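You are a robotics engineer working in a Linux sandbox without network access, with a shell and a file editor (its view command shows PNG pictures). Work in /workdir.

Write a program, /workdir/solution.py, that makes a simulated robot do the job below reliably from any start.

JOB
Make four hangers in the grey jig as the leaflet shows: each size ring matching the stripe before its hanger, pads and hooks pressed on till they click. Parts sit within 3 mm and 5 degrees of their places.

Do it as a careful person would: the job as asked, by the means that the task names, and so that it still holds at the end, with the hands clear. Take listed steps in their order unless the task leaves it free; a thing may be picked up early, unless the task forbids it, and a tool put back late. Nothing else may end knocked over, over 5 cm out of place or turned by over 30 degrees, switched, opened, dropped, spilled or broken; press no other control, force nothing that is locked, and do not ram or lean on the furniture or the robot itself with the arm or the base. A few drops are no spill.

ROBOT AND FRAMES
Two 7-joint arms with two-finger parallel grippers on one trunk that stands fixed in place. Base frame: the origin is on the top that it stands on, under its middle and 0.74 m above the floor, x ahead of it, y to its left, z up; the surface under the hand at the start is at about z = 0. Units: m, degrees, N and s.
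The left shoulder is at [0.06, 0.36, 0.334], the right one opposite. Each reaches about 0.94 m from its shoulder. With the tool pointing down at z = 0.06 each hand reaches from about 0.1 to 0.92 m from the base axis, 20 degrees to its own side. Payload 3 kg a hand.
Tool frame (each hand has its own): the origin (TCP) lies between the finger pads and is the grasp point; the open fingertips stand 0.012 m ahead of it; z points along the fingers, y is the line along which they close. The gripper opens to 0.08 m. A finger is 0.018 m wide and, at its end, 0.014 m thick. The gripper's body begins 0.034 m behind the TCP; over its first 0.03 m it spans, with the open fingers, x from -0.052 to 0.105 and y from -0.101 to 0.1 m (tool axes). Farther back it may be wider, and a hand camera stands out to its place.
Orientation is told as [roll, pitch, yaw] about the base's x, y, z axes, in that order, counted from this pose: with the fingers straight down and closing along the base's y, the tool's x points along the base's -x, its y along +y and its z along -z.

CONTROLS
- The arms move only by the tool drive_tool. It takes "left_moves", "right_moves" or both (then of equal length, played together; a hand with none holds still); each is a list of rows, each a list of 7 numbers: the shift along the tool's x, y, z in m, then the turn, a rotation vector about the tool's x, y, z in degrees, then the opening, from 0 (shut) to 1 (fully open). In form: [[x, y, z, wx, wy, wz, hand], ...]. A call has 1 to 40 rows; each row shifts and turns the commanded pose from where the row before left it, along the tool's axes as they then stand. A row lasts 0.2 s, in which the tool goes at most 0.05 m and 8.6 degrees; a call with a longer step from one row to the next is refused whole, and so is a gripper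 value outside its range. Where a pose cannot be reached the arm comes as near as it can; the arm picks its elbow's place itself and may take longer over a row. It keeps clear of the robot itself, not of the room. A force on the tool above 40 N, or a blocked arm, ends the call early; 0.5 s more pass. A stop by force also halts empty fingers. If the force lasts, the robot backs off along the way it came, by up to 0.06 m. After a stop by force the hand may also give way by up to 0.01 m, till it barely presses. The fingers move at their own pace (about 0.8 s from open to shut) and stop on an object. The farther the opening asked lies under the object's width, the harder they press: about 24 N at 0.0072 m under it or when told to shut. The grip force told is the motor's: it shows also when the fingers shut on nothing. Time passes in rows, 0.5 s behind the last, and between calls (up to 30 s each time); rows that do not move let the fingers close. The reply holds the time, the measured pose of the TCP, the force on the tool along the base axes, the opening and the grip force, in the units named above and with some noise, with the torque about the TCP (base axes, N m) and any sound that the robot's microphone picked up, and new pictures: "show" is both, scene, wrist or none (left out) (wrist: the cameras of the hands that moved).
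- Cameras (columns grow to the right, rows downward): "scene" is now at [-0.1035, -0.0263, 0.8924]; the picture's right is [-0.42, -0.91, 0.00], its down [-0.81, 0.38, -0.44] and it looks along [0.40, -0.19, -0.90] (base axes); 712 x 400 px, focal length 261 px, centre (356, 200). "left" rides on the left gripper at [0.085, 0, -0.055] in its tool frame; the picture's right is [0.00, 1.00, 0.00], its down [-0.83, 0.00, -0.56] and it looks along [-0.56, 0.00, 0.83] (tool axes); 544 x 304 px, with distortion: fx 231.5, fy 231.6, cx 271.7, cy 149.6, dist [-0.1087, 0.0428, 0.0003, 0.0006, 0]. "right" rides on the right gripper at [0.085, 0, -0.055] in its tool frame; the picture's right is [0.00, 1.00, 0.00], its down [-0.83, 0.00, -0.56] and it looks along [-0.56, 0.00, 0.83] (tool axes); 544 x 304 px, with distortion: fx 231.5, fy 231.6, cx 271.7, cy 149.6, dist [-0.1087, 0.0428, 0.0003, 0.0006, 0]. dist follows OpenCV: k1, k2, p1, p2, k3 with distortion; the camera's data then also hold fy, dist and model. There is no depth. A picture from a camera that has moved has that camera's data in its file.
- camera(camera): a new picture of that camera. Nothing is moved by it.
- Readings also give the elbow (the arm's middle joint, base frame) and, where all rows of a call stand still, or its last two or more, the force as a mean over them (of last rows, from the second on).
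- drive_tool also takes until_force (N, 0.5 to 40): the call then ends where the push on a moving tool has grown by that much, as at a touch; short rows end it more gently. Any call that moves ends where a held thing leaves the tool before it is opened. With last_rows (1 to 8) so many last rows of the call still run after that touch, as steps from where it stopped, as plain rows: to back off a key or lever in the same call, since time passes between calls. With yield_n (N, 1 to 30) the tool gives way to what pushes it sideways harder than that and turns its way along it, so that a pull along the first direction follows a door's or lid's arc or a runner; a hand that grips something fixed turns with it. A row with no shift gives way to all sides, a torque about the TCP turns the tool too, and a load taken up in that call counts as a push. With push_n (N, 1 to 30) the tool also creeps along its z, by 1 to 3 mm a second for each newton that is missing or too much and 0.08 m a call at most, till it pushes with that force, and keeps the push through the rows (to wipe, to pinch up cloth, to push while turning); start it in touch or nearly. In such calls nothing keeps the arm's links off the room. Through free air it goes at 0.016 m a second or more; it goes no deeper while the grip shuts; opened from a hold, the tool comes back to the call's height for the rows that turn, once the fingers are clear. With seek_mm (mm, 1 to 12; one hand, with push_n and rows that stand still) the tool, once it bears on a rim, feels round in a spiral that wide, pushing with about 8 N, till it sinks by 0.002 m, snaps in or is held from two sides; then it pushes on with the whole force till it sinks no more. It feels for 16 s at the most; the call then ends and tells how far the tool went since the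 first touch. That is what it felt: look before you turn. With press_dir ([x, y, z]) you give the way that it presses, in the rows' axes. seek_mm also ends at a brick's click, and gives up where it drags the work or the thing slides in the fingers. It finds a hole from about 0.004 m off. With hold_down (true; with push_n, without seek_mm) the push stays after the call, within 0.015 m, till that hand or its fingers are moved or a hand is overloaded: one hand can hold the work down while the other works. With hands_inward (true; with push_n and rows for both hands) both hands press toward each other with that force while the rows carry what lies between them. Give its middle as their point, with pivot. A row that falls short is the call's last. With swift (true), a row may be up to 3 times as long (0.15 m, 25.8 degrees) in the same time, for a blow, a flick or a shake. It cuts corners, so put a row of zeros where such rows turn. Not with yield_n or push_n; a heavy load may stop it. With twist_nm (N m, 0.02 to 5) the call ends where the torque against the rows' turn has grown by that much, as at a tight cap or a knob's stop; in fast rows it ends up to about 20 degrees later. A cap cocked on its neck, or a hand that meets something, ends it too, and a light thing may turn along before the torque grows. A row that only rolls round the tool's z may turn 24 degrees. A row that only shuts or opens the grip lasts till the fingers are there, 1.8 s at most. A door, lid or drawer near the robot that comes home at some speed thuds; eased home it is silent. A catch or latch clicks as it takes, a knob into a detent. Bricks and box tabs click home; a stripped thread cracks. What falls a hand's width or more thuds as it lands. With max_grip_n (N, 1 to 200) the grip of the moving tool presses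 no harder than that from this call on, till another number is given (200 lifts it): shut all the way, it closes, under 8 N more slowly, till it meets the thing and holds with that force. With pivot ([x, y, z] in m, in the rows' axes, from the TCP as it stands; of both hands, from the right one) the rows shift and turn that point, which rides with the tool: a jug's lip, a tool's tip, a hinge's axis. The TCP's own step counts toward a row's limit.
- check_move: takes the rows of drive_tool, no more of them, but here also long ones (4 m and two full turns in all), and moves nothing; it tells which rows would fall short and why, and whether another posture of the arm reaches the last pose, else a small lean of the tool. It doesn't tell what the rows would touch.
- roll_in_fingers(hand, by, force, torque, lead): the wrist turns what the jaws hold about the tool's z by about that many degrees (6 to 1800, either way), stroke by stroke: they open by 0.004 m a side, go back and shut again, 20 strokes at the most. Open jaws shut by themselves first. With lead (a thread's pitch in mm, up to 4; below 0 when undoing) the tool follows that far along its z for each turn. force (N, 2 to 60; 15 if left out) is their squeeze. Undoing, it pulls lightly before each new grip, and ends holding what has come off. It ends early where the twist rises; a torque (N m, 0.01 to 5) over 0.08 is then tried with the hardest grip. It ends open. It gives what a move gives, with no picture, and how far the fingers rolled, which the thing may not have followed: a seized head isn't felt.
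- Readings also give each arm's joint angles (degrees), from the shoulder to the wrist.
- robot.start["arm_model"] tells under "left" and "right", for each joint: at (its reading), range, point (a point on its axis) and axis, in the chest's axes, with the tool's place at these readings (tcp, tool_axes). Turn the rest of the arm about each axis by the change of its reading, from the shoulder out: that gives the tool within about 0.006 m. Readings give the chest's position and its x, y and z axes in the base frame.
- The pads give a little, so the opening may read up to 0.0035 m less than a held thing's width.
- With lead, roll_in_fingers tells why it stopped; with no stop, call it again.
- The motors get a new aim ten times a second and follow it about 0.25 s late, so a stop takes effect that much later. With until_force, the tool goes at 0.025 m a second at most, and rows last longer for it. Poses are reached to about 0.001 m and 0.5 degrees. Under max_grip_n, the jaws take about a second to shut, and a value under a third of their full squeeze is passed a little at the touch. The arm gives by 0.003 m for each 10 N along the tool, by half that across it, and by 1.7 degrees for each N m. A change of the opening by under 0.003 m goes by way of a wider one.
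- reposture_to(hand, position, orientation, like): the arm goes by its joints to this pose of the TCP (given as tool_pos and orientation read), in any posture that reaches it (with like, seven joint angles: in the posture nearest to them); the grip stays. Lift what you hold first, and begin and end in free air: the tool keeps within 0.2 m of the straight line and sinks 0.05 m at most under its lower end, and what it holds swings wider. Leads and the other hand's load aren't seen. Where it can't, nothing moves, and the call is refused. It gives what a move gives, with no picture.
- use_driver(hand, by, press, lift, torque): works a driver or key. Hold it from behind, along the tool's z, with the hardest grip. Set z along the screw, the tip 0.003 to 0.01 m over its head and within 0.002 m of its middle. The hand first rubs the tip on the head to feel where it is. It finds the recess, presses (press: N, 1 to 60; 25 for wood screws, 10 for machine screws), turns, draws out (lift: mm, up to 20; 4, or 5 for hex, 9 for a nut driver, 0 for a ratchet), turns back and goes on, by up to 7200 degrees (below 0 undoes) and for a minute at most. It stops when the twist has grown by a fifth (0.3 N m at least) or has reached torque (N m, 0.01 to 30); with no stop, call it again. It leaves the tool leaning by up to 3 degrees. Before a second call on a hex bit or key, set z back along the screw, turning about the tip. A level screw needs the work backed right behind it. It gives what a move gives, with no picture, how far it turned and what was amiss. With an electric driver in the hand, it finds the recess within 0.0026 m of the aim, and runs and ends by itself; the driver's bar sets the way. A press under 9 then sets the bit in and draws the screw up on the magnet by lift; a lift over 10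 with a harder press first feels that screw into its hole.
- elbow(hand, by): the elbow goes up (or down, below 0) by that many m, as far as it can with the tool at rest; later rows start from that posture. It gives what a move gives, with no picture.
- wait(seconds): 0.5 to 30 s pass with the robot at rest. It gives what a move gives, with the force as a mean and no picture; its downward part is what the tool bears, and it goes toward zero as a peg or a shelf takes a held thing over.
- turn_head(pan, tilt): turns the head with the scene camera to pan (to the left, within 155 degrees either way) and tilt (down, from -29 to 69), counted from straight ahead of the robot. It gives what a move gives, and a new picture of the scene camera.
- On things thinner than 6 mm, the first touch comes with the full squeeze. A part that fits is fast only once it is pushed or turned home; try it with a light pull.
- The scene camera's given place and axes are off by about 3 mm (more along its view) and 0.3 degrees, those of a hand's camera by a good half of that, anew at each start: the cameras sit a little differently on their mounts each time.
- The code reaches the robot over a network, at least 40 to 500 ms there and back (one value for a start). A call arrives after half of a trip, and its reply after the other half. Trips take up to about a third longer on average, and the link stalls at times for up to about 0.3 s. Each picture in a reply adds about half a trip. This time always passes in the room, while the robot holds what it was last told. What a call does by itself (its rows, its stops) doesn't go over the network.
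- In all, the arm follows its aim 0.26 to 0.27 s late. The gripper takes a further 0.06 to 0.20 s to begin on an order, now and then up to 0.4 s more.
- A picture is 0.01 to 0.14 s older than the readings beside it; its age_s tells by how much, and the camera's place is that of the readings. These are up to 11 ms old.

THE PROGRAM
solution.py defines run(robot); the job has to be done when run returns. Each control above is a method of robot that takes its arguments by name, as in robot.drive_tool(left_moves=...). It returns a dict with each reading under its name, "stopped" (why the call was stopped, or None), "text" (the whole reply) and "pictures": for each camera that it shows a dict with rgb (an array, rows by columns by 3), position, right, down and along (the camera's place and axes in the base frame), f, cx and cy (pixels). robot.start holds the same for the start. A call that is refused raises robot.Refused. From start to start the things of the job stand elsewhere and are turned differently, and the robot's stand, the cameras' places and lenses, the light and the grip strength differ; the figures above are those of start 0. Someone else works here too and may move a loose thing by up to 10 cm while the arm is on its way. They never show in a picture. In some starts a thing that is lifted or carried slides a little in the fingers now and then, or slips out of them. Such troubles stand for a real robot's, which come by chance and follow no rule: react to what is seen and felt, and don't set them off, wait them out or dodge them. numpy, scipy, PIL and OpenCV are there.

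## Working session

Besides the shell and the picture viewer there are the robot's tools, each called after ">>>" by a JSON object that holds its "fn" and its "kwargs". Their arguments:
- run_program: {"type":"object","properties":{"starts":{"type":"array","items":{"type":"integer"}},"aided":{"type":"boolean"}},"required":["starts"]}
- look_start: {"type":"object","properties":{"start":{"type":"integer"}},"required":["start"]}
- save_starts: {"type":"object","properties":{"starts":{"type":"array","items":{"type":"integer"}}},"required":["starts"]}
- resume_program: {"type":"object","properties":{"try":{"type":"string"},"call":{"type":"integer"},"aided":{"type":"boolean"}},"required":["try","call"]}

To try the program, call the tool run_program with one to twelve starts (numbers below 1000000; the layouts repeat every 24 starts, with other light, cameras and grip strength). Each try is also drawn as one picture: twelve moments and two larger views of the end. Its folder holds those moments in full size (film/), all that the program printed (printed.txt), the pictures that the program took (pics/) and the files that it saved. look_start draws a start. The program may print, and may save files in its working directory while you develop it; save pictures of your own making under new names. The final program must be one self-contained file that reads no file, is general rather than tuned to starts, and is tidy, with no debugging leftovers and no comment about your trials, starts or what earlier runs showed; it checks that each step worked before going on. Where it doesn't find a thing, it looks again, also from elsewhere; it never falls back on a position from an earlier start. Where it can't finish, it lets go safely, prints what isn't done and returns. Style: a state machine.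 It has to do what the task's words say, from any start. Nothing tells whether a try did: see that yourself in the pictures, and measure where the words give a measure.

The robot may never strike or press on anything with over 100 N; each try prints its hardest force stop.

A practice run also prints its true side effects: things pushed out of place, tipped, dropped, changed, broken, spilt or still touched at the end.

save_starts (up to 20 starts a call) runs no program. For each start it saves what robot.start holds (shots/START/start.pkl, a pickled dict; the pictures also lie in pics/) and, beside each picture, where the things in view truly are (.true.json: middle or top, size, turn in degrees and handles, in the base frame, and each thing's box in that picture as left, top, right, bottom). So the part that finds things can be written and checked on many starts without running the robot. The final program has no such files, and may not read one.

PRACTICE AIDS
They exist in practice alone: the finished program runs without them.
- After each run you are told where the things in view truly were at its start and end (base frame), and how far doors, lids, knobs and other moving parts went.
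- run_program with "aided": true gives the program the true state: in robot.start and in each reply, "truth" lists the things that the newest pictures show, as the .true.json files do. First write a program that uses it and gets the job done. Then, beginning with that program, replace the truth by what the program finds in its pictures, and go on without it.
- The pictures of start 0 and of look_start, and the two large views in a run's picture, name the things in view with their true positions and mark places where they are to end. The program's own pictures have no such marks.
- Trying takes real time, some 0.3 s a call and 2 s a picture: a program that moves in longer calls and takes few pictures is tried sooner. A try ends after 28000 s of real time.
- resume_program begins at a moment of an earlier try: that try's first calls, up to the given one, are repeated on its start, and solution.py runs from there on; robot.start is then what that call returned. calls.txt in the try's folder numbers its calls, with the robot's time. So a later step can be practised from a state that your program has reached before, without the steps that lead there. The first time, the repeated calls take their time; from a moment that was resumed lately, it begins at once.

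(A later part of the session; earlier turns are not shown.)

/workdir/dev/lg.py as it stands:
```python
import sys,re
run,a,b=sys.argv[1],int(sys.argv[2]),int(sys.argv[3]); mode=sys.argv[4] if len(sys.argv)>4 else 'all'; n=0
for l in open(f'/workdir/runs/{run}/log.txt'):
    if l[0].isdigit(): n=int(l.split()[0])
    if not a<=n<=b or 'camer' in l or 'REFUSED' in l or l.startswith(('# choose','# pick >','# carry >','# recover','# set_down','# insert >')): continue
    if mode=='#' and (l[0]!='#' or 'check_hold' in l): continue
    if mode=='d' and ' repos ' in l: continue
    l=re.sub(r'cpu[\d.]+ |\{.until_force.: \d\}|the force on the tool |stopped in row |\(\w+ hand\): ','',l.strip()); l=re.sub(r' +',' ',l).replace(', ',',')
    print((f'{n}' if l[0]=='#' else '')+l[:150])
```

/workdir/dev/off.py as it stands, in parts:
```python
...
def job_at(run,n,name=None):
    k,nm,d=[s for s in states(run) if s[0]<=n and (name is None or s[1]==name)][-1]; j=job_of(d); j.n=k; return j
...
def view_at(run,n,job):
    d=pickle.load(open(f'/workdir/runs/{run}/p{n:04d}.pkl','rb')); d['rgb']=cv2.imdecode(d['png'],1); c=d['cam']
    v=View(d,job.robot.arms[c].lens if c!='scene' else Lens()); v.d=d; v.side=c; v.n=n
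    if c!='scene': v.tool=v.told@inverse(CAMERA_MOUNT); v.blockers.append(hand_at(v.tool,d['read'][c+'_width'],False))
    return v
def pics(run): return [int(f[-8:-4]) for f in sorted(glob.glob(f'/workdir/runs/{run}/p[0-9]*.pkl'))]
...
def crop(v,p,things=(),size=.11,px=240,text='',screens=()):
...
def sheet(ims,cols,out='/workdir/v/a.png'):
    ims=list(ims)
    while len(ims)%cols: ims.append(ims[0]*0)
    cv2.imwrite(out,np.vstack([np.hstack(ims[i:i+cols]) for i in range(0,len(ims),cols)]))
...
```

```bash
cd /workdir && cat src_041/[a-z]_*.py > solution.py; cd dev; for a in "043_start138 197 300" "043_start125 640 760" "043_start129 640 960" "043_start120 1025 1260"; do echo == $a; python lg.py $a '#' | cut -c1-210; done
```

```text
== 043_start138 197 300
197# DROP pad [0.0606 0.0785 0.1092]
197# TROUBLE carry the pad slipped out of the fingers pad[0.396 0.21 0.102] yaw-90 tilt0 c0.58 TRUE d[ 22.6 -170.4 -63.2] yaw89 tilt0
209# inspect > plan pad[0.397 0.211 0.02 ] yaw-90 tilt0 c0.42 TRUE d[-0.8 -0. 0.5] yaw90 tilt0
209# plan > plan_lift_out pad[0.397 0.211 0.02 ] yaw-90 tilt0 c0.42
209# plan_lift_out > pick bluebody[0.419 0.14 0.055] yaw-90 tilt0 c0.56 left w12 open28 roughFalse lean[0,0] -> body of hanger 1 [0.39 0.446 0.008]
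218# lift > carry bluebody[0.419 0.14 0.055] yaw-90 tilt0 c0.56
227# release > choose bluebody[0.39 0.447 0.051] yaw-89 tilt0 c0.56 TRUE d[ 0.7 0.3 34. ] yaw-90 tilt0
235# inspect > plan pad[0.397 0.211 0.02 ] yaw90 tilt0 c0.41 TRUE d[-0.6 -0.1 0.5] yaw90 tilt0
235# plan > pick pad[0.397 0.211 0.02 ] yaw90 tilt0 c0.41 left w43 open59 roughTrue lean[12,12] -> STAGE [ 0.34 -0.17 0.008]
245# lift > carry pad[0.397 0.211 0.02 ] yaw90 tilt0 c0.41
253# release > choose pad[ 0.341 -0.17 0.016] yaw135 tilt0 c0.41 TRUE d[-62.7 -29.4 0.5] yaw-150 tilt0
258# inspect > plan bluebody[0.389 0.449 0.051] yaw-89 tilt0 c0.53 TRUE d[ 1.3 -1.8 4. ] yaw-89 tilt2
258# plan > pick bluebody[0.389 0.449 0.051] yaw-89 tilt0 c0.53 left w12 open28 roughFalse lean[12,12] -> body of hanger 1 [0.419 0.14 0.012]
267# lift > carry bluebody[0.389 0.449 0.051] yaw-89 tilt0 c0.53
268# TROUBLE carry stopped the held thing left the tool; the commanded pose is now the measured one bluebody[0.389 0.449 0.051] yaw-89 tilt0 c0.53 TRUE d
278# TROUBLE inspect no body is to be seen where it was bluebody[0.426 0.16 0.055] yaw-90 tilt0 c0.53 TRUE d[-62.5 -19.6 -0. ] yaw-90 tilt0
== 043_start125 640 760
647# DROP ring [0.07 0.0548 0.1546]
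647# TROUBLE carry the ring slipped out of the fingers bluering[0.405 0.094 0.145] yaw0 tilt0 c0.67 TRUE d[-162. 148.5 -130.9] yaw94 tilt0
655# inspect > plan bluering[0.391 0.114 0.018] yaw69 tilt0 c0.64 TRUE d[ 0.4 -0.2 -0. ] yaw116 tilt180
655# plan > plan_lift_out bluering[0.391 0.114 0.018] yaw69 tilt0 c0.64
655# plan_lift_out > pick greenbody[0.363 0.04 0.055] yaw-90 tilt0 c0.66 right w12 open28 roughFalse lean[0,0] -> body of hanger 2 [0.39 0.346 0.008]
666# lift > carry greenbody[0.363 0.04 0.055] yaw-90 tilt0 c0.66
675# release > choose greenbody[0.39 0.345 0.051] yaw-90 tilt0 c0.66 TRUE d[ 0.1 -0.5 34. ] yaw-90 tilt0
681# inspect > plan bluering[0.391 0.114 0.018] yaw29 tilt0 c0.70 TRUE d[ 0.3 -0.3 -0. ] yaw116 tilt180
681# plan > plan_lift_out bluering[0.391 0.114 0.018] yaw29 tilt0 c0.70
681# plan_lift_out > pick bluebody[0.419 0.04 0.055] yaw-90 tilt0 c0.63 right w12 open28 roughFalse lean[12,12] -> body of hanger 1 [0.346 0.345 0.008]
692# lift > carry bluebody[0.419 0.04 0.055] yaw-90 tilt0 c0.63
710# check_jig > [<<run_path>.View object at 0x7f9c34ea3110>,<<run_path>.View object at 0x7f9c34d418b0>,<<run_path>.View object at 0x7f9c34d40af0>] blueb
710# release > choose bluebody[0.339 0.343 0.051] yaw-92 tilt0 c0.63 TRUE d[ 1.6 -0.6 -0. ] yaw-92 tilt0
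714# inspect > plan bluering[0.391 0.114 0.018] yaw27 tilt0 c0.76 TRUE d[ 0.2 -0.2 -0. ] yaw116 tilt180
714# plan > pick bluering[0.391 0.114 0.018] yaw27 tilt0 c0.76 left w22 open38 roughFalse lean[0,0] -> STAGE [ 0.301 -0.191 0.008]
723# lift > carry bluering[0.391 0.114 0.018] yaw27 tilt0 c0.76
731# release > choose bluering[ 0.3 -0.192 0.014] yaw45 tilt0 c0.76 TRUE d[-119.5 163.8 -8. ] yaw-37 tilt0
740# TROUBLE inspect no body is to be seen where it was greenbody[0.39 0.345 0.051] yaw-90 tilt0 c0.66 TRUE d[-4.9 -4.5 -0. ] yaw-92 tilt0
== 043_start129 640 960
645# inspect > plan redring[0.212 0.306 0.012] yaw-69 tilt33 c0.69 TRUE d[ 0.6 -0.1 -1. ] yaw-159 tilt31
645# plan > pick redring[0.212 0.306 0.012] yaw-69 tilt33 c0.69 left w22 open38 roughFalse lean[17,43] -> ring of hanger 3 [0.307 0.04 0.074]
655# lift > carry redring[0.212 0.306 0.012] yaw-69 tilt33 c0.69
669# release > choose redring[0.307 0.04 0.08 ] yaw-150 tilt0 c0.69 TRUE d[ 0.3 -0.6 -0. ] yaw115 tilt0
675# inspect > plan greenring[ 0.457 -0.057 0.006] yaw108 tilt0 c0.67 TRUE d[-0. -0.4 -0. ] yaw13 tilt0
675# plan > pick greenring[ 0.457 -0.057 0.006] yaw108 tilt0 c0.67 right w22 open31 roughFalse lean[0,0] -> ring of hanger 2 [0.363 0.04 0.074]
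682# TROUBLE pick the right hand met something greenring[ 0.457 -0.057 0.006] yaw108 tilt0 c0.67 TRUE d[-0. -0.4 -0. ] yaw13 tilt0
687# inspect > plan greenring[ 0.457 -0.056 0.006] yaw134 tilt0 c0.68 TRUE d[ 0.1 -0.6 0. ] yaw13 tilt0
687# plan > pick greenring[ 0.457 -0.056 0.006] yaw134 tilt0 c0.68 right w22 open31 roughFalse lean[0,0] -> ring of hanger 2 [0.363 0.04 0.074]
696# lift > carry greenring[ 0.457 -0.056 0.006] yaw134 tilt0 c0.68
706# release > choose greenring[0.363 0.04 0.08 ] yaw120 tilt0 c0.68 TRUE d[ 0.3 -0.7 -0. ] yaw-1 tilt0
713# inspect > plan hook[ 0.175 -0.161 0.035] yaw-26 tilt0 c0.74 TRUE d[ 279.1 -121.3 0.2] yaw57 tilt0
713# plan > pick hook[ 0.175 -0.161 0.035] yaw-26 tilt0 c0.74 left w5 open21 roughFalse lean[31,31] -> hook of hanger 1 [0.419 0.04 0.086]
722# lift > carry hook[ 0.175 -0.161 0.035] yaw-26 tilt0 c0.74
732# release > choose hook[0.419 0.04 0.121] yaw-90 tilt0 c0.74 TRUE d[ 35.3 -321.8 -85.8] yaw57 tilt0
737# inspect > plan hook[ 0.461 -0.443 0.035] yaw28 tilt0 c0.64 TRUE d[0.3 0.2 0.2] yaw29 tilt0
737# plan > pick hook[ 0.461 -0.443 0.035] yaw28 tilt0 c0.64 right w5 open21 roughFalse lean[12,12] -> hook of hanger 2 [0.363 0.04 0.086]
746# lift > carry hook[ 0.461 -0.443 0.035] yaw28 tilt0 c0.64
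752# DROP hook [0.07 0.08 0.2119]
752# TROUBLE carry the hook slipped out of the fingers hook[0.405 0.119 0.185] yaw-90 tilt0 c0.64 TRUE d[ 48.8 -401.4 -150.4] yaw57 tilt0
766# inspect > plan hook[0.399 0.122 0.038] yaw-52 tilt56 c0.38 TRUE d[1.1 1.3 0.2] yaw-53 tilt55
766# plan > plan_lift_out hook[0.399 0.122 0.038] yaw-52 tilt56 c0.38
766# plan_lift_out > pick greenbody[0.363 0.04 0.055] yaw-90 tilt0 c0.61 left w12 open28 roughFalse lean[12,12] -> body of hanger 2 [0.389 0.345 0.008]
776# lift > carry greenbody[0.363 0.04 0.055] yaw-90 tilt0 c0.61
793# check_jig > [<<run_path>.View object at 0x7f0d1d8296d0>,<<run_path>.View object at 0x7f0d1d888410>,<<run_path>.View object at 0x7f0d1d888730>] green
793# release > choose greenbody[0.386 0.344 0.051] yaw-89 tilt0 c0.61 TRUE d[ 1.1 -0.6 0. ] yaw-89 tilt0
801# inspect > plan hook[0.399 0.122 0.039] yaw-55 tilt54 c0.47 TRUE d[ 0.7 0.9 -0.5] yaw-53 tilt55
801# plan > plan_lift_out hook[0.399 0.122 0.039] yaw-55 tilt54 c0.47
801# plan_lift_out > pick redbody[0.307 0.04 0.055] yaw-90 tilt0 c0.56 right w12 open28 roughFalse lean[12,12] -> body of hanger 3 [0.301 0.345 0.008]
811# lift > carry redbody[0.307 0.04 0.055] yaw-90 tilt0 c0.56
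830# check_jig > [<<run_path>.View object at 0x7f0d1d88b6b0>,<<run_path>.View object at 0x7f0d1d829630>,<<run_path>.View object at 0x7f0d1d82bb10>] redbo
830# release > choose redbody[0.298 0.334 0.051] yaw-90 tilt0 c0.56 TRUE d[ 0.5 -0.1 0. ] yaw-89 tilt0
838# inspect > plan hook[0.399 0.122 0.039] yaw-55 tilt54 c0.50 TRUE d[ 0.7 1.1 -0.5] yaw-53 tilt55
838# plan > plan_lift_out hook[0.399 0.122 0.039] yaw-55 tilt54 c0.50
838# plan_lift_out > pick yellowbody[0.251 0.039 0.055] yaw-90 tilt0 c0.54 left w12 open28 roughFalse lean[24,24] -> body of hanger 4 [0.345 0.345 0.008]
849# lift > carry yellowbody[0.251 0.039 0.055] yaw-90 tilt0 c0.54
859# release > choose yellowbody[0.343 0.344 0.051] yaw-90 tilt0 c0.54 TRUE d[ 1.6 0.8 35. ] yaw-90 tilt1
867# inspect > plan hook[0.399 0.122 0.039] yaw-55 tilt54 c0.51 TRUE d[ 0.7 1. -0.6] yaw-53 tilt55
867# plan > plan_lift_out hook[0.399 0.122 0.039] yaw-55 tilt54 c0.51
867# TROUBLE plan_lift_out the hook is shut in by the hangers hook[0.399 0.122 0.039] yaw-55 tilt54 c0.51 TRUE d[ 0.7 1. -0.6] yaw-53 tilt55
874# inspect > plan hook[0.399 0.122 0.039] yaw-55 tilt54 c0.49 TRUE d[ 0.8 0.9 -0.7] yaw-53 tilt55
874# plan > plan_lift_out hook[0.399 0.122 0.039] yaw-55 tilt54 c0.49
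874# TROUBLE plan_lift_out the hook is shut in by the hangers hook[0.399 0.122 0.039] yaw-55 tilt54 c0.49 TRUE d[ 0.8 0.9 -0.7] yaw-53 tilt55
884# inspect > plan hook[0.4 0.122 0.039] yaw-53 tilt54 c0.45 TRUE d[ 0.1 1. -0.8] yaw-53 tilt55
884# plan > plan_lift_out hook[0.4 0.122 0.039] yaw-53 tilt54 c0.45
884# TROUBLE plan_lift_out the hook is shut in by the hangers hook[0.4 0.122 0.039] yaw-53 tilt54 c0.45 TRUE d[ 0.1 1. -0.8] yaw-53 tilt55
892# inspect > plan hook[0.399 0.122 0.038] yaw-53 tilt55 c0.47 TRUE d[ 0.5 1.1 -0.5] yaw-53 tilt55
892# plan > plan_lift_out hook[0.399 0.122 0.038] yaw-53 tilt55 c0.47
892# TROUBLE plan_lift_out the hook is shut in by the hangers hook[0.399 0.122 0.038] yaw-53 tilt55 c0.47 TRUE d[ 0.5 1.1 -0.5] yaw-53 tilt55
900# inspect > plan hook[0.399 0.122 0.039] yaw-54 tilt54 c0.47 TRUE d[ 0.6 0.9 -0.5] yaw-53 tilt55
900# plan > plan_lift_out hook[0.399 0.122 0.039] yaw-54 tilt54 c0.47
900# TROUBLE plan_lift_out the hook is shut in by the hangers hook[0.399 0.122 0.039] yaw-54 tilt54 c0.47 TRUE d[ 0.6 0.9 -0.5] yaw-53 tilt55
910# inspect > plan hook[0.4 0.122 0.039] yaw-53 tilt54 c0.45 TRUE d[-0. 1.1 -0.8] yaw-53 tilt55
910# plan > plan_lift_out hook[0.4 0.122 0.039] yaw-53 tilt54 c0.45
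910# TROUBLE plan_lift_out the hook is shut in by the hangers hook[0.4 0.122 0.039] yaw-53 tilt54 c0.45 TRUE d[-0. 1.1 -0.8] yaw-53 tilt55
918# inspect > plan hook[0.4 0.122 0.038] yaw-54 tilt55 c0.51 TRUE d[ 0.3 1. -0.5] yaw-53 tilt55
918# plan > plan_lift_out hook[0.4 0.122 0.038] yaw-54 tilt55 c0.51
918# TROUBLE plan_lift_out the hook is shut in by the hangers hook[0.4 0.122 0.038] yaw-54 tilt55 c0.51 TRUE d[ 0.3 1. -0.5] yaw-53 tilt55
927# TROUBLE inspect no body is to be seen where it was greenbody[0.386 0.344 0.051] yaw-89 tilt0 c0.61 TRUE d[ 1.1 -7.6 0. ] yaw-89 tilt0
== 043_start120 1025 1260
1025# TROUBLE inspect no hook is to be seen where it was hook[ 0.264 -0.102 0.047] yaw-90 tilt0 c0.80 TRUE d[ 97.8 -58.2 74.2] yaw-90 tilt0
1032# inspect > plan hook[ 0.286 -0.136 0.018] yaw-179 tilt96 c0.55 TRUE d[ 75.6 -24.3 103. ] yaw-90 tilt0
1032# plan > plan_lift_out hook[ 0.286 -0.136 0.018] yaw-179 tilt96 c0.55
1032# plan_lift_out > pick redbody[ 0.307 -0.159 0.084] yaw-90 tilt0 c0.37 left w12 open28 roughFalse lean[24,24] -> body of hanger 3 [0.39 0.145 0.008]
1044# lift > carry redbody[ 0.307 -0.159 0.084] yaw-90 tilt0 c0.37
1063# check_jig > [<<run_path>.View object at 0x7f05fd8672f0>,<<run_path>.View object at 0x7f05fd88f750>,<<run_path>.View object at 0x7f05fd88c2d0>] redbo
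1063# release > choose redbody[0.385 0.15 0.08 ] yaw-91 tilt0 c0.37 TRUE d[ 0.8 -6.2 -23.8] yaw-91 tilt2
1071# inspect > plan hook[ 0.286 -0.136 0.018] yaw180 tilt96 c0.57 TRUE d[ 75.7 -24.1 103. ] yaw-90 tilt0
1071# plan > plan_lift_out hook[ 0.286 -0.136 0.018] yaw180 tilt96 c0.57
1071# plan_lift_out > pick yellowbody[ 0.251 -0.159 0.055] yaw-90 tilt0 c0.59 right w12 open28 roughFalse lean[12,12] -> body of hanger 4 [0.302 0.145 0.0
1083# lift > carry yellowbody[ 0.251 -0.159 0.055] yaw-90 tilt0 c0.59
1101# check_jig > [<<run_path>.View object at 0x7f05fd864050>,<<run_path>.View object at 0x7f05fd8e2fd0>,<<run_path>.View object at 0x7f05fd8e3cf0>] yello
1101# release > choose yellowbody[0.299 0.146 0.051] yaw-90 tilt0 c0.59 TRUE d[ 0.3 -0.5 5. ] yaw-90 tilt2
1110# inspect > plan hook[ 0.286 -0.136 0.018] yaw180 tilt96 c0.62 TRUE d[ 76.1 -24.5 103. ] yaw-90 tilt0
1110# plan > pick hook[ 0.286 -0.136 0.018] yaw180 tilt96 c0.62 right w16 open32 roughFalse lean[24,25] -> STAGE [ 0.303 -0.525 0.017]
1119# lift > carry hook[ 0.286 -0.136 0.018] yaw180 tilt96 c0.62
1128# release > choose hook[ 0.278 -0.549 0.014] yaw135 tilt96 c0.62 TRUE d[ 83.9 388.9 107. ] yaw-90 tilt0
1139# TROUBLE inspect no body is to be seen where it was redbody[0.385 0.15 0.08 ] yaw-91 tilt0 c0.37 TRUE d[ 0.8 -6.2 -23.8] yaw-91 tilt2
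1181# search > choose redbody[0.385 0.15 0.08 ] yaw-91 tilt0 c0.37 missing []
1187# inspect > plan yellowbody[0.299 0.145 0.056] yaw-90 tilt2 c0.41 TRUE d[-3.9 0.3 0.1] yaw-91 tilt4
1187# plan > pick yellowbody[0.299 0.145 0.056] yaw-90 tilt2 c0.41 right w12 open28 roughFalse lean[12,10] -> body of hanger 4 [ 0.251 -0.159 0.012]
1195# TROUBLE pick the body is not where it was yellowbody[0.299 0.145 0.056] yaw-90 tilt2 c0.41 TRUE d[-3.9 0.3 0.1] yaw-91 tilt4
1203# inspect > plan yellowbody[0.296 0.145 0.058] yaw-90 tilt4 c0.39 TRUE d[-1.1 -0.5 -2.2] yaw-91 tilt4
1203# plan > pick yellowbody[0.296 0.145 0.058] yaw-90 tilt4 c0.39 right w12 open28 roughFalse lean[12,9] -> body of hanger 4 [ 0.251 -0.159 0.012]
1215# lift > carry yellowbody[0.296 0.145 0.058] yaw-90 tilt4 c0.39
1225# release > check_sweeps yellowbody[ 0.251 -0.159 0.055] yaw-90 tilt0 c0.39 TRUE d[-0.7 -0.7 -0. ] yaw-90 tilt0
1225# check_sweeps > choose yellowbody[ 0.251 -0.159 0.055] yaw-90 tilt0 c0.39
```

```bash
cd /workdir/dev; python lg.py 043_start125 692 706 | cut -c1-200; python lg.py 043_start129 776 790 | cut -c1-200; cat > s4.py <<'EOF'
from off import *
ims=[]
for r,a,b in (('043_start125',731,740),('043_start129',918,927),('043_start120',1128,1139),('043_start138',253,258)):
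    j=job_at(r,a,'inspect'); V=[view_at(r,p,j) for p in pics(r) if a<p<=b]; p=j.part
    rack=[k for k in j.world.boards if k.kind=='rack']
    ims+=[crop(v,p.middle,[p]+rack,size=.36,px=440,text=f'{r[9:]} {v.n}') for v in (V*3)[:3]]
sheet(ims,3)
EOF
python s4.py
```

```text
692 drive r 1529.4 [0.4193,0.0399,0.1398] [0.0,-11.9,90.0] [0.6,-0.3,-0.8] 0.0115
692# lift > carry bluebody[0.419 0.04 0.055] yaw-90 tilt0 c0.63
693 repos r 1531.4 [0.3592,0.2236,0.1829] [2.7,-10.1,97.7] [-0.1,0.0,-0.4] 0.0115 off0 [28,31,37,108,-15,41,-28]
694 repos r 1533.2 [0.3458,0.3457,0.1395] [0.1,-12.0,90.3] [-0.2,0.7,-0.2] 0.0115 off1 [33,58,48,80,-44,50,-2]
694# check_hold > None bluebody[0.346 0.345 0.127] yaw-90 tilt0 c0.63 TRUE d[ 44.2 0.4 -76.4] yaw-90 tilt0
695 check r
696 drive r 1536.6 [0.3458,0.3458,0.098] [-0.1,-11.9,89.9] [-0.3,0.4,-0.3] 0.0115
696# check_hold > None bluebody[0.346 0.345 0.086] yaw-90 tilt0 c0.63 TRUE d[ 44.2 0.3 -34.9] yaw-90 tilt0
698 drive r 1538.9 [0.3453,0.3459,0.0826] [-0.1,-11.9,90.0] [-0.7,0.7,-1.2] 0.0115
699 drive r 1541.8 [0.3457,0.3468,0.068] [-0.1,-12.4,90.4] [-1.1,-0.5,-1.2] 0.0115 10 changed by as much as was asked; the commanded pose now
700 drive r {'seek_mm': 4,'push_n': 10} 1559.5 [0.3393,0.3436,0.0627] [-0.5,-12.3,87.9] [5.5,-4.5,8.7] 0.0115 {'the right tool went since the first to
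701 drive r {'max_grip_n': 200} 1561.3 [0.3394,0.3436,0.0626] [-0.5,-12.3,87.9] [0.8,-0.1,0.3] 0.0208
702 drive r 1563.2 [0.3414,0.3461,0.1351] [0.4,-11.9,90.3] [0.1,0.7,0.0] 0.0208
703 repos r 1566.5 [0.4717,-0.2158,0.3769] [-20.0,6.8,29.8] [0.2,1.0,0.3] 0.0208 off2 [5,-20,20,132,-15,72,-2]
704 repos r 1568.8 [0.2352,-0.4828,0.4385] [0.0,4.1,-35.1] [0.3,-0.1,0.3] 0.0208 off0 [-35,-62,0,150,0,96,0]
705 repos l 1571.7 [0.3322,0.0473,0.1912] [0.2,14.9,-70.0] [-1.5,0.3,-1.2] 0.0381 off2 [11,-3,40,142,-4,54,-17]
776 drive l 1696.5 [0.3614,-0.0113,0.2094] [0.0,12.1,-89.8] [-0.8,-0.3,-0.8] 0.0115
776# lift > carry greenbody[0.363 0.04 0.055] yaw-90 tilt0 c0.61
777 repos l 1698.2 [0.375,0.1416,0.2143] [1.7,13.7,-88.7] [0.2,-0.7,-0.2] 0.0115 off2 [42,-14,-4,152,-16,51,-39]
778 repos l 1699.9 [0.3895,0.2952,0.1185] [-0.1,12.2,-90.1] [0.2,0.1,-0.1] 0.0115 off5 [28,-7,-16,164,-30,28,-51]
778# check_hold > None greenbody[0.39 0.346 0.129] yaw-90 tilt0 c0.61 TRUE d[ 29.4 -305.6 -73.8] yaw-90 tilt0
779 check l
780 drive l 1703.5 [0.3901,0.2943,0.0773] [0.0,12.0,-89.6] [0.3,0.3,0.0] 0.0115
780# check_hold > None greenbody[0.39 0.345 0.087] yaw-90 tilt0 c0.61 TRUE d[ 29.3 -304.7 -32.4] yaw-90 tilt0
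782 drive l 1705.9 [0.3886,0.2942,0.0597] [-0.1,12.0,-89.6] [-0.1,0.4,-1.2] 0.0115
783 drive l 1708.6 [0.3901,0.2964,0.0476] [0.0,12.4,-89.9] [1.0,0.2,-0.2] 0.0115 9 changed by as much as was asked; the commanded pose now li
784 drive l {'seek_mm': 4,'push_n': 10} 1726.9 [0.3867,0.293,0.0401] [0.4,10.8,-89.1] [0.7,-9.2,10.7] 0.0115 {'the left tool went since the first touc
785 drive l {'max_grip_n': 200} 1728.7 [0.3866,0.2931,0.0401] [0.3,10.8,-89.1] [0.6,0.3,-0.5] 0.0276
786 drive l 1730.7 [0.3882,0.2977,0.1144] [0.0,12.2,-89.7] [0.2,0.3,-1.2] 0.0276
787 repos l 1732.5 [0.3955,0.1802,0.2008] [1.1,14.7,-88.9] [0.4,-0.7,-1.1] 0.0276 off2 [31,-12,2,153,-17,48,-44]
788 repos l 1734.0 [0.3339,0.0467,0.1911] [0.2,15.1,-89.8] [0.0,0.5,0.0] 0.0276 off5 [39,-3,13,144,-11,52,-30]
790 repos l 1736.9 [0.3414,0.0433,0.1915] [0.1,15.0,-149.9] [0.5,0.8,0.4] 0.0276 off4 [40,-8,11,152,-23,36,-80]
```

View /workdir/v/a.png

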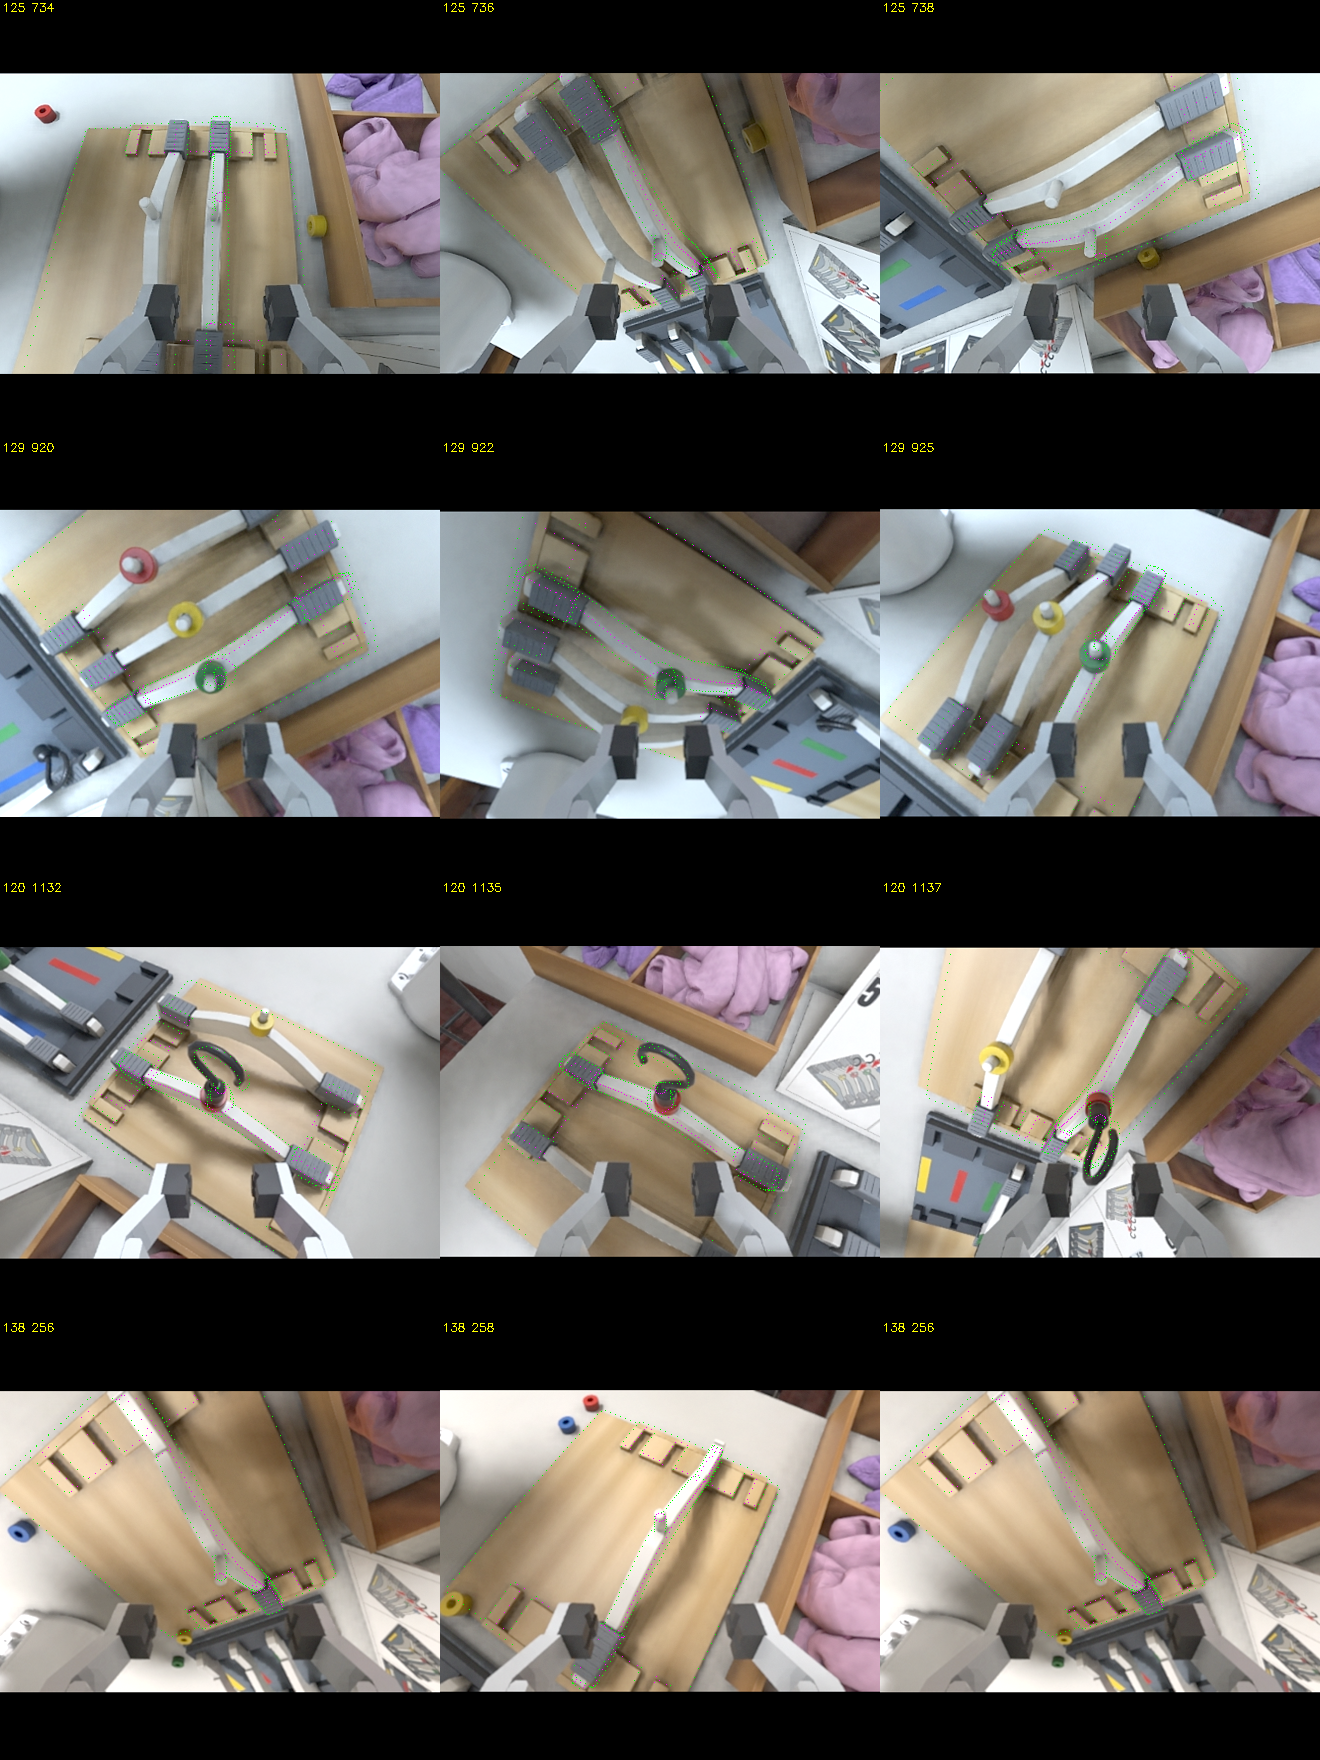

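```bash
cd /workdir; cat src/n_plan.py
```

```text
# ------------------------------------------------------------------------------------------------ grasp planning

PITCHES = (0, -12, 12, -24, 24, -31, -33, -35, 35, 44, 52, 57, 60)
STEEPEST = 56
CARRY_HEIGHT, LEAD_IN = 0.085, 0.035
EASY_APPROACH, DEAREST = 1.7, 40
TIP_ROOM = 0.0022

# So near to an arm's column a hand can hardly get at a part, and so far from it with ease.
CORNERED, ROOMY = 0.137, 0.18

# A body that slides such a part out starts this far behind it, and its tip reaches past the part's middle by so much.
RUN_UP, BODY_TIP = 0.005, np.array([0.13, 0, 0.004])
FULL_REACHES, SHORT_REACHES = (0.022, 0.014, 0.01, 0.007), (0.005, 0.004, 0.003, 0.002)

# The turns (degrees) that a part may have in its seat, each with its cost.
TURNS_IN_SEAT = {"body": {0: 0, 180: 3}, "pad": {0: 0, 180: 0},
                 "ring": dict.fromkeys(range(0, 360, 30), 0), "hook": {0: 0}, "hanger": {0: 0}}


@dataclass(eq=False)
class Seat:
    """The place of one part, in the jig or on a body there, with the colour of the stripe before it."""
    label: str
    kind: str
    colour: str
    frame: np.ndarray
    part: Thing = None


@dataclass(eq=False)
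class Stroke:
    """A push on a small part with the side of a body's end: the body's frames at the finish, the start and above it."""
    cost: float
    part: Thing
    frames: list


@dataclass
class Grasp:
    """The frames of tool and part, the point gripped and the part's width there. A rough grasp may turn the part."""
    cost: float
    tool: np.ndarray
    frame: np.ndarray
    point: np.ndarray
    width: float
    rough: bool

    @property
    def hold(self):
        return inverse(self.tool) @ self.frame

    @property
    def slant(self):
        return angle_between(-self.tool[:3, 2], self.frame[:3, 2])


@dataclass
class Approach:
    """Tool frames from a contact out to free air, the opening of the empty hand, and the posture at the outer end."""
    cost: float
    frames: list
    opening: float
    posture: np.ndarray
    seat: Seat = None
    stroke: Stroke = None


def grips(part):
    """Where a part can be gripped, in its own frame: cost, point, closing line, width, and whether only roughly."""
    level_lines = [turn(Z, heading(part.frame[:, 0]) + angle)[:, 0] @ part.frame[:3, :3] for angle in range(0, 180, 10)]
    diameters = list(unit(np.cross(Z, level_lines))) if abs(part.tilt - 90) > 30 else []
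    if abs(part.tilt - 90) < 85:
        diameters += [turn(Z, angle) @ unit(np.cross(Z, part.frame[2, :3])) for angle in (0, -10, 10)]
    found = {"body": [(0, 55, Y, 12), (3, 76, X, 8)],
             "pad": [(0, 11, Y, 20.6), (1, 11, X, 40), (2, 9, Z, 18)],
             "ring": [(0, 6, line, 22) for line in diameters] + [(2, 6, Z, 12)],
             "hook": [(0, 61, Y, 5.4), (1, 67, Y, 5.4)] + [(2, 12, line, 15.6) for line in diameters]}[part.kind]
    for cost, height, line, width in found:
        yield cost, height * MM * Z, line, width * MM, False
    if part.kind == "body":
        for side in (-1, 1):
            yield 4, np.array([side * 0.05, 0, 0.0336]), Y, 0.012, False
            yield 5, np.array([side * 0.05, 0, 0.0336]), turn(Y, side * 26.4) @ Z, 0.0283, False
    else:
        for point, reach in [(part.shape.middle + 0.003 * part.frame[2, :3], 0.05)] + (
                [((0.063 if part.tilt < 60 else 0.05) * Z, 0.026)] * (part.kind == "hook")):
            between = part.shape.points[norm(part.shape.points - point) < reach]
            for line in level_lines:
                width = 2 * abs((between - point) @ line).max()
                yield 3 + width / 0.01, point, line, width, True


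def grasps(part):
    """Ways to take a part, the best first. The fingertips stay above its foot, both as it lies and when set upright."""
    found = []
    corners = to_world(part.frame, part.shape.corners)
    sides_up = [part.frame] + [part.frame @ pose(2 * part.shape.middle, turn(X, 180))] * (part.kind == "ring")
    for (cost, point, line, width, rough), side in itertools.product(grips(part), (1, -1)):
        point, line = to_world(part.frame, point), side * part.frame[:3, :3] @ line
        if abs(line[2]) > 0.7:
            continue
        ahead = unit(np.cross(line, -Z))
        straight = np.column_stack([ahead, line, np.cross(ahead, line)])
        inward = -part.frame[:3, 2] @ straight
        for pitch in PITCHES + (np.degrees(np.arctan(inward[0] / (inward[2] + 1e-9))),) * (2 < part.tilt < 178):
            axes = straight @ turn(Y, pitch)
            frame = min(sides_up, key=lambda option: option[:3, 2] @ axes[:, 2])
            lean, slant = angle_between(-axes[:, 2], Z), angle_between(-axes[:, 2], frame[:3, 2])
            place = point.copy()
            for up in [Z] + [frame[:3, 2]] * (slant < STEEPEST and not rough):
                tips = place @ up + (FINGERTIP @ axes.T @ up).min()
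                place += up * max(0, (corners @ up).min() + TIP_ROOM - tips)
            if lean < STEEPEST + 5 * rough:
                wobbly = width < 0.006 and slant < 10
                awkward = (lean / 40) ** 2 + (min(slant, STEEPEST) / 35) ** 2 + max(slant - STEEPEST, 0) / 100
                price = cost + wobbly + awkward
                found.append(Grasp(price, pose(place, axes), frame, point, width, rough))
    return sorted(found, key=lambda grasp: grasp.cost)


def eased(grasp, part, things):
    """The grasp, shifted as little as gives the hand room, with the part's width still between the pads; or None."""
    ahead = unit(grasp.tool[:3, 0] * (1, 1, 0))
    shifts = np.array([aside * ahead + lift * Z for aside in range(-20, 21, 2) for lift in (0, 2, 4.5, 7, 8.5)]) * MM
    across, _, deep = to_local(grasp.tool, grasp.point - shifts).T
    costs = norm(shifts) / 0.005 + 400 * (np.maximum(deep - 0.009, 0) + np.maximum(abs(across) - 0.006, 0))
    usable = (abs(across) < 0.0085) & (deep < 0.0115)
    if grasp.rough:
        across, sideways, deep = to_local(grasp.tool, to_world(part.frame, part.shape.points) - shifts[:, None]).T
        between = sideways * ((abs(across) < 0.0075) & (abs(deep - 0.002) < 0.0085))
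        usable = np.minimum(between.max(0), -between.min(0)) > grasp.width * (0.4 if part.kind == "ring" else 0.42)
    points = to_world(grasp.tool, hand_at(grasp.tool, grasp.width + 0.005).shape.corners)
    for thing in things:
        if usable.any():
            usable[usable] = thing.distance(points + shifts[usable, None]).min(1) > thing.margin
    while usable.any():
        index = np.where(usable, costs, np.inf).argmin()
        hand = hand_at(shifted(grasp.tool, shifts[index]), grasp.width + 0.005)
        lack = next((lack for lack in (thing.margin - hand.gap(thing) for thing in things) if lack > 0), None)
        if lack is None:
            return replace(grasp, cost=grasp.cost + costs[index], tool=hand.frame)
        usable &= norm(shifts - shifts[index]) > 2 * lack
    return None


def stops_along(mover, frames, step=0.012):
    """A thing that rides on the tool, at small steps along the tool's way, each with the length gone so far."""
    stops, gone = [], 0
    for a, b in zip(frames, frames[1:]):
        length = norm((b - a)[:3, 3]) + 0.1 * norm(spin_of(inverse(a) @ b))
        stops += [(gone + share * length, replace(mover, frame=blend(a, b, share) @ inverse(frames[0]) @ mover.frame))
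                  for share in np.linspace(0, 1, int(length / step) + 2)]
        gone += length
    return stops


def passes(mover, frames, things, touching=False):
    """Whether a thing that rides on the tool keeps clear of others. One that starts in touch must come no nearer."""
    stops = stops_along(mover, frames)
    for thing in things:
        least, safe_till = None, -1
        for gone, moved in stops:
            if gone > safe_till:
                gap = moved.gap(thing)
                if least is None:
                    least = min(gap - 1.5 * MM, thing.margin) if touching else thing.margin
                if gap < least:
                    return False
                safe_till = gone + 0.7 * (gap - least)
    return True


def hover_above(arm, world, part, there, hold, frame, way, height):
    """The lowest tool frame above another from which the hand can travel, with the part or leaving it there."""
    balls = arm.ball_table(part, hold)[HAND_BALLS]
    lowest = max(height - replace(part, frame=frame @ hold).bottom, 0.005)
    for rise in (0, 0.015, 0.035, 0.06, 0.09, 0.12):
        hover = shifted(frame, (lowest + rise) * way / way[2])
        centres = to_world(hover, balls[:, 1:4])
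        beside_part = (there.distance(centres) - balls[:, 4])[:len(BALLS[HAND_BALLS])]
        if min(world.gaps(np.column_stack([centres, balls[:, 4]]), part), beside_part.min()) > TRAVEL_GAP + 0.004:
            return hover
    return None


def ways_out(tool):
    """Ways to leave a contact: a tool frame just off it, a direction from there, and the height to take the part to.

    A leaning tool may be set more upright on the way and stay low, which eases a wrist that is bent far back.
    """
    up, back = unit(Z - tool[:3, 1] * tool[2, 1]), -tool[:3, 2]
    yield shifted(tool, LEAD_IN * up), Z, CARRY_HEIGHT
    if angle_between(up, back) > 5:
        for then in (Z, back + Z, back):
            yield shifted(tool, LEAD_IN * back), then, CARRY_HEIGHT
        for height in (CARRY_HEIGHT, 0):
            yield pose(tool[:3, 3] + LEAD_IN * back, turn(unit(np.cross(back, up)), 12) @ tool[:3, :3]), back, height


def approach(arm, world, part, grasp, tool, near, seat=None):
    """A way between free air and a tool frame, both for the empty hand and for the hand with the part; or None."""
    there = replace(part, frame=tool @ grasp.hold, margin=MM)
    things = world.near(tool[:3, 3], 0.2, part) + world.guards
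    bounds = things + world.keep_outs + [there]
    if not (len(arm.kinematics.postures(tool)) and passes(hand_at(tool, grasp.width + 0.005), [tool, tool], bounds)):
        return None
    for first, *onward in [(shifted(tool, LEAD_IN * seat.frame[:3, 2]), Z, CARRY_HEIGHT)] if seat else ways_out(tool):
        frames = [tool, first, hover_above(arm, world, part, there, grasp.hold, first, *onward)]
        apart = [thing for thing in things if not (seat and thing.gap(there) < MM)]
        if frames[2] is None or not passes(there, frames, apart, touching=True):
            continue
        effort, posture = arm.within(world).way_out(frames, near, part, grasp.hold)
        for cost, play in ((0, 0.008), (0.7, 0.0045), (1, 0.019), (2, 0.0025)) if posture is not None else ():
            opening = grasp.width + 2 * play
            if opening < FULL_OPENING and passes(hand_at(tool, opening), frames, bounds):
                return Approach(cost + effort / 3, frames, opening, posture, seat)
    return None


def stroke_approach(arm, world, body, grasp, stroke, near):
    """A way from the end of a stroke back to its start and out to free air; or None."""
    frames = [frame @ inverse(grasp.hold) for frame in stroke.frames]
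    things = world.near(stroke.part.middle, 0.45, body, stroke.part)
    hand = hand_at(frames[0], grasp.width)
    if not (passes(hand, frames, world.keep_outs) and len(arm.kinematics.postures(frames[0]))):
        return None
    outward = unit(world.off_columns(stroke.part.middle))
    frames.append(hover_above(arm, world, body, stroke.part, grasp.hold, frames[-1], Z + outward, CARRY_HEIGHT))
    if not (frames[-1] is not None and passes(hand, frames, things + world.keep_outs)
            and passes(replace(body, frame=stroke.frames[-1]), frames[-2:], things)):
        return None
    effort, posture = arm.within(world).way_out(frames, near, body, grasp.hold)
    return None if posture is None else Approach(effort / 3, frames, grasp.width, posture, stroke=stroke)


def slides_out(world, part):
    """The cost, direction and length of each slide that takes a part away from an arm's column, clear of all else."""
    things = world.near(part.middle, 0.2, part, world.table)
    first_gaps = np.array([part.gap(thing) for thing in things])
    for way in (turn(Z, yaw)[:, 0] for yaw in range(0, 360, 10)):
        stops = []
        for length in np.arange(0.005, 0.15, 0.005):
            moved = replace(part, frame=shifted(part.frame, length * way))
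            gaps, away = np.array([moved.gap(thing) for thing in things]), norm(world.off_columns(moved.middle))
            if ((gaps < np.minimum(first_gaps - MM + 0.2 * length, 0.005)).any() or world.overhang(moved.middle) > -0.06
                    or away < norm(world.off_columns(part.middle)) - 2 * MM):
                break
            if away > CORNERED + 0.004:
                stops.append((max(ROOMY - away, 0) / 0.01 + max(0.02 - gaps.min(), 0) / 0.008 + length / 0.04, length))
        if stops:
            yield min(stops)[0], way, min(stops)[1]


def strokes(world, body, part, reaches):
    """The strokes that slide a part out and for which a body has room. Its tip reaches past the part's middle."""
    things = world.guards + world.near(part.middle, 0.3, body, part)
    for (cost, way, length), end, tilt in itertools.product(slides_out(world, part), (1, -1), (2, 9, 16)):
        ahead = end * np.cross(way, Z)
        axes = np.column_stack([ahead, end * way, Z]) @ turn(Y, tilt)
        corners = body.shape.corners @ axes.T
        behind = (to_world(part.frame, part.shape.corners) @ way).min() - (corners @ way).max() - RUN_UP
        for past in reaches:
            start = pose(behind * way + ((part.middle - axes @ BODY_TIP) @ ahead + past) * ahead
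                         + (0.003 - corners[:, 2].min()) * Z, axes)
            above = shifted(start, (part.top[2] + 0.012) * Z - 0.01 * ahead)
            frames = [shifted(start, (length + RUN_UP) * way), start, above]
            if passes(replace(body, frame=frames[0]), frames, things):
                for yaw in (0, 180):
                    turned = [frame @ pose(axes=turn(Z, yaw)) for frame in frames]
                    yield Stroke(cost + tilt / 12 + 0.03 / past, part, turned)
                break


def stroke_goals(body, grasp, pushes):
    """Tool frames, with their cost and stroke, for a body that is held by its flat sides, far from its pushing end."""
    tools = [(stroke.cost, stroke.frames[1] @ inverse(grasp.hold), stroke) for stroke in pushes]
    return [(cost, tool, stroke) for cost, tool, stroke in tools
            if abs(grasp.tool[:3, 1] @ body.frame[:3, 1]) > 0.99 and norm(tool[:3, 3] - stroke.part.middle) > 0.145]


def seat_goals(part, grasp, seats):
    """Tool frames, with their cost and seat, that put a held part into one of the seats."""
    possible = not grasp.rough and grasp.slant < (100 if part.kind == "body" else STEEPEST)
    turns = TURNS_IN_SEAT["hanger" if part.kind == "body" and part.colour else part.kind]
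    return [(cost + 0.1 * rank, seat.frame @ pose(axes=turn(Z, yaw)) @ inverse(grasp.hold), seat)
            for rank, seat in enumerate(seats) for yaw, cost in turns.items() if possible]


def spot_goals(part, grasp, spots):
    """Tool frames, with their cost, that set a held part down on one of the spots, as near to upright as may be."""
    found = []
    steady = not grasp.rough or part.tilt < 10
    upright = [grasp.hold[:3, :3].T] if grasp.slant < STEEPEST else []
    for stance in upright + [tool_axes(0, pitch) for pitch in (0, -33, -36, 25, 50)]:
        held = replace(part, frame=pose(axes=stance) @ grasp.hold)
        height = -min(held.bottom, hand_at(pose(axes=stance), grasp.width + 0.016, False).bottom - 1.2 * MM)
        fall = height + held.bottom
        if part.kind in ("pad", "ring"):
            cost = held.tilt / 20 + 3 * (held.tilt > 30)
        elif steady and held.tilt < 10 and fall < MM:
            cost = held.tilt / 4
        else:
            cost = 9 + (1 - abs(held.frame[2, 1])) * (200 if part.kind == "body" else 20)
        tools = about_z(np.radians(range(0, 360, 45))) @ pose(height * Z - held.middle * (X + Y), stance)
        found += [(cost + fall / 0.004 + 1.5 * rank / len(spots), tool, None)
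                  for rank, spot in enumerate(spots) for tool in pose(spot) @ tools]
    return found


def plan_picking(arm, world, part, grasp):
    """The eased grasp and its approach, or None."""
    grasp = eased(grasp, part, world.near(grasp.point, 0.2, part) + world.keep_outs)
    picking = grasp and approach(arm, world, part, grasp, grasp.tool, arm.joints)
    return picking and (grasp, picking)


def can_take(arms, world, part):
    """Whether a hand can take a part with a firm grasp."""
    return any(plan_picking(arm, world, part, grasp) for grasp in grasps(part) if not grasp.rough for arm in arms)


def can_take_again(arm, world, part):
    """Whether a part that is set down so can then be taken in a way that suits its seat."""
    part = settled(part, world)
    suited = [grasp for grasp in grasps(part) if grasp.slant < 46 and not grasp.rough][:2]
    return any(plan_picking(hand, world, part, grasp) for grasp in suited for hand in (arm, arm.other))


def plan_placing(arm, world, part, grasp, goals, near, limit=DEAREST):
    """The cheapest approach that brings a held part to one of the goals; or None."""
    here = arm.kinematics.tool(near)
    options = [(cost + norm(spin_of(inverse(here) @ tool)) / 5, tool, target) for cost, tool, target in goals]
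    best = None
    roomy = ((cost, tool, target) for cost, tool, target in sorted(options, key=lambda option: option[0])
             if target or world.without(part).has_room_for(replace(part, frame=tool @ grasp.hold)))
    for cost, tool, target in itertools.islice(roomy, 32):
        if cost + EASY_APPROACH > limit:
            break
        placing = (stroke_approach(arm, world, part, grasp, target, near) if isinstance(target, Stroke)
                   else approach(arm, world, part, grasp, tool, near, target))
        if placing and cost + placing.cost < limit:
            if not target and not can_take_again(arm, world.without(part), replace(part, frame=tool @ grasp.hold)):
                cost += 8
            if cost + placing.cost < limit:
                best = replace(placing, cost=cost + placing.cost)
                limit = best.cost
    return best


def plan_transfer(arms, world, part, goals_for):
    """The arm, the grasp and the two approaches that bring a part to one of its goals most easily; or None."""
    best, limit, patience = None, DEAREST, 12
    options = [(grasp.cost + min((goal[0] for goal in goals_for(grasp)), default=np.inf), grasp)
               for grasp in grasps(part)]
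    for least, planned in sorted(options, key=lambda option: option[0]):
        for rank, arm in enumerate(arms):
            promising = patience > 0 and least + rank + 2 * EASY_APPROACH < limit
            taken = promising and plan_picking(arm, world, part, planned)
            if taken:
                grasp, picking = taken
                spent = grasp.cost + rank + picking.cost
                placing = plan_placing(arm, world, part, grasp, goals_for(grasp), picking.posture, limit - spent)
                patience -= 1 if best else 0.3
                if placing:
                    best, limit = (arm, grasp, picking, placing), spent + placing.cost
    return best


def in_the_way(arms, world, part, goals_for, movable, ends=2):
    """The first of some movable parts that hinders a transfer, at both of its ends or only at its start; or None.

    The room that the transfer takes up there is reserved, so that nothing else is set down in it.
    """
    _, grasp, *ways = plan_transfer(arms, world.without(*movable), part, goals_for) or (None, None)
    for margin, way in itertools.product((0.002, 0.02, 0.05), ways[:ends]):
        hand, held = hand_at(way.frames[0], way.opening), replace(part, frame=way.frames[0] @ grasp.hold)
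        riders = [(hand, way.frames), (held, way.frames)]
        riders += [(way.stroke.part, way.frames[1::-1])] if way.stroke else []
        for other in sorted(movable, key=lambda other: norm(other.middle - way.frames[0][:3, 3])):
            widened = [replace(other, margin=margin)]
            if not all(passes(rider, frames, widened, touching=rider is not hand) for rider, frames in riders):
                world.reserved = [moved for rider, frames in riders for _, moved in stops_along(rider, frames, 0.04)]
                return other
    return None
```

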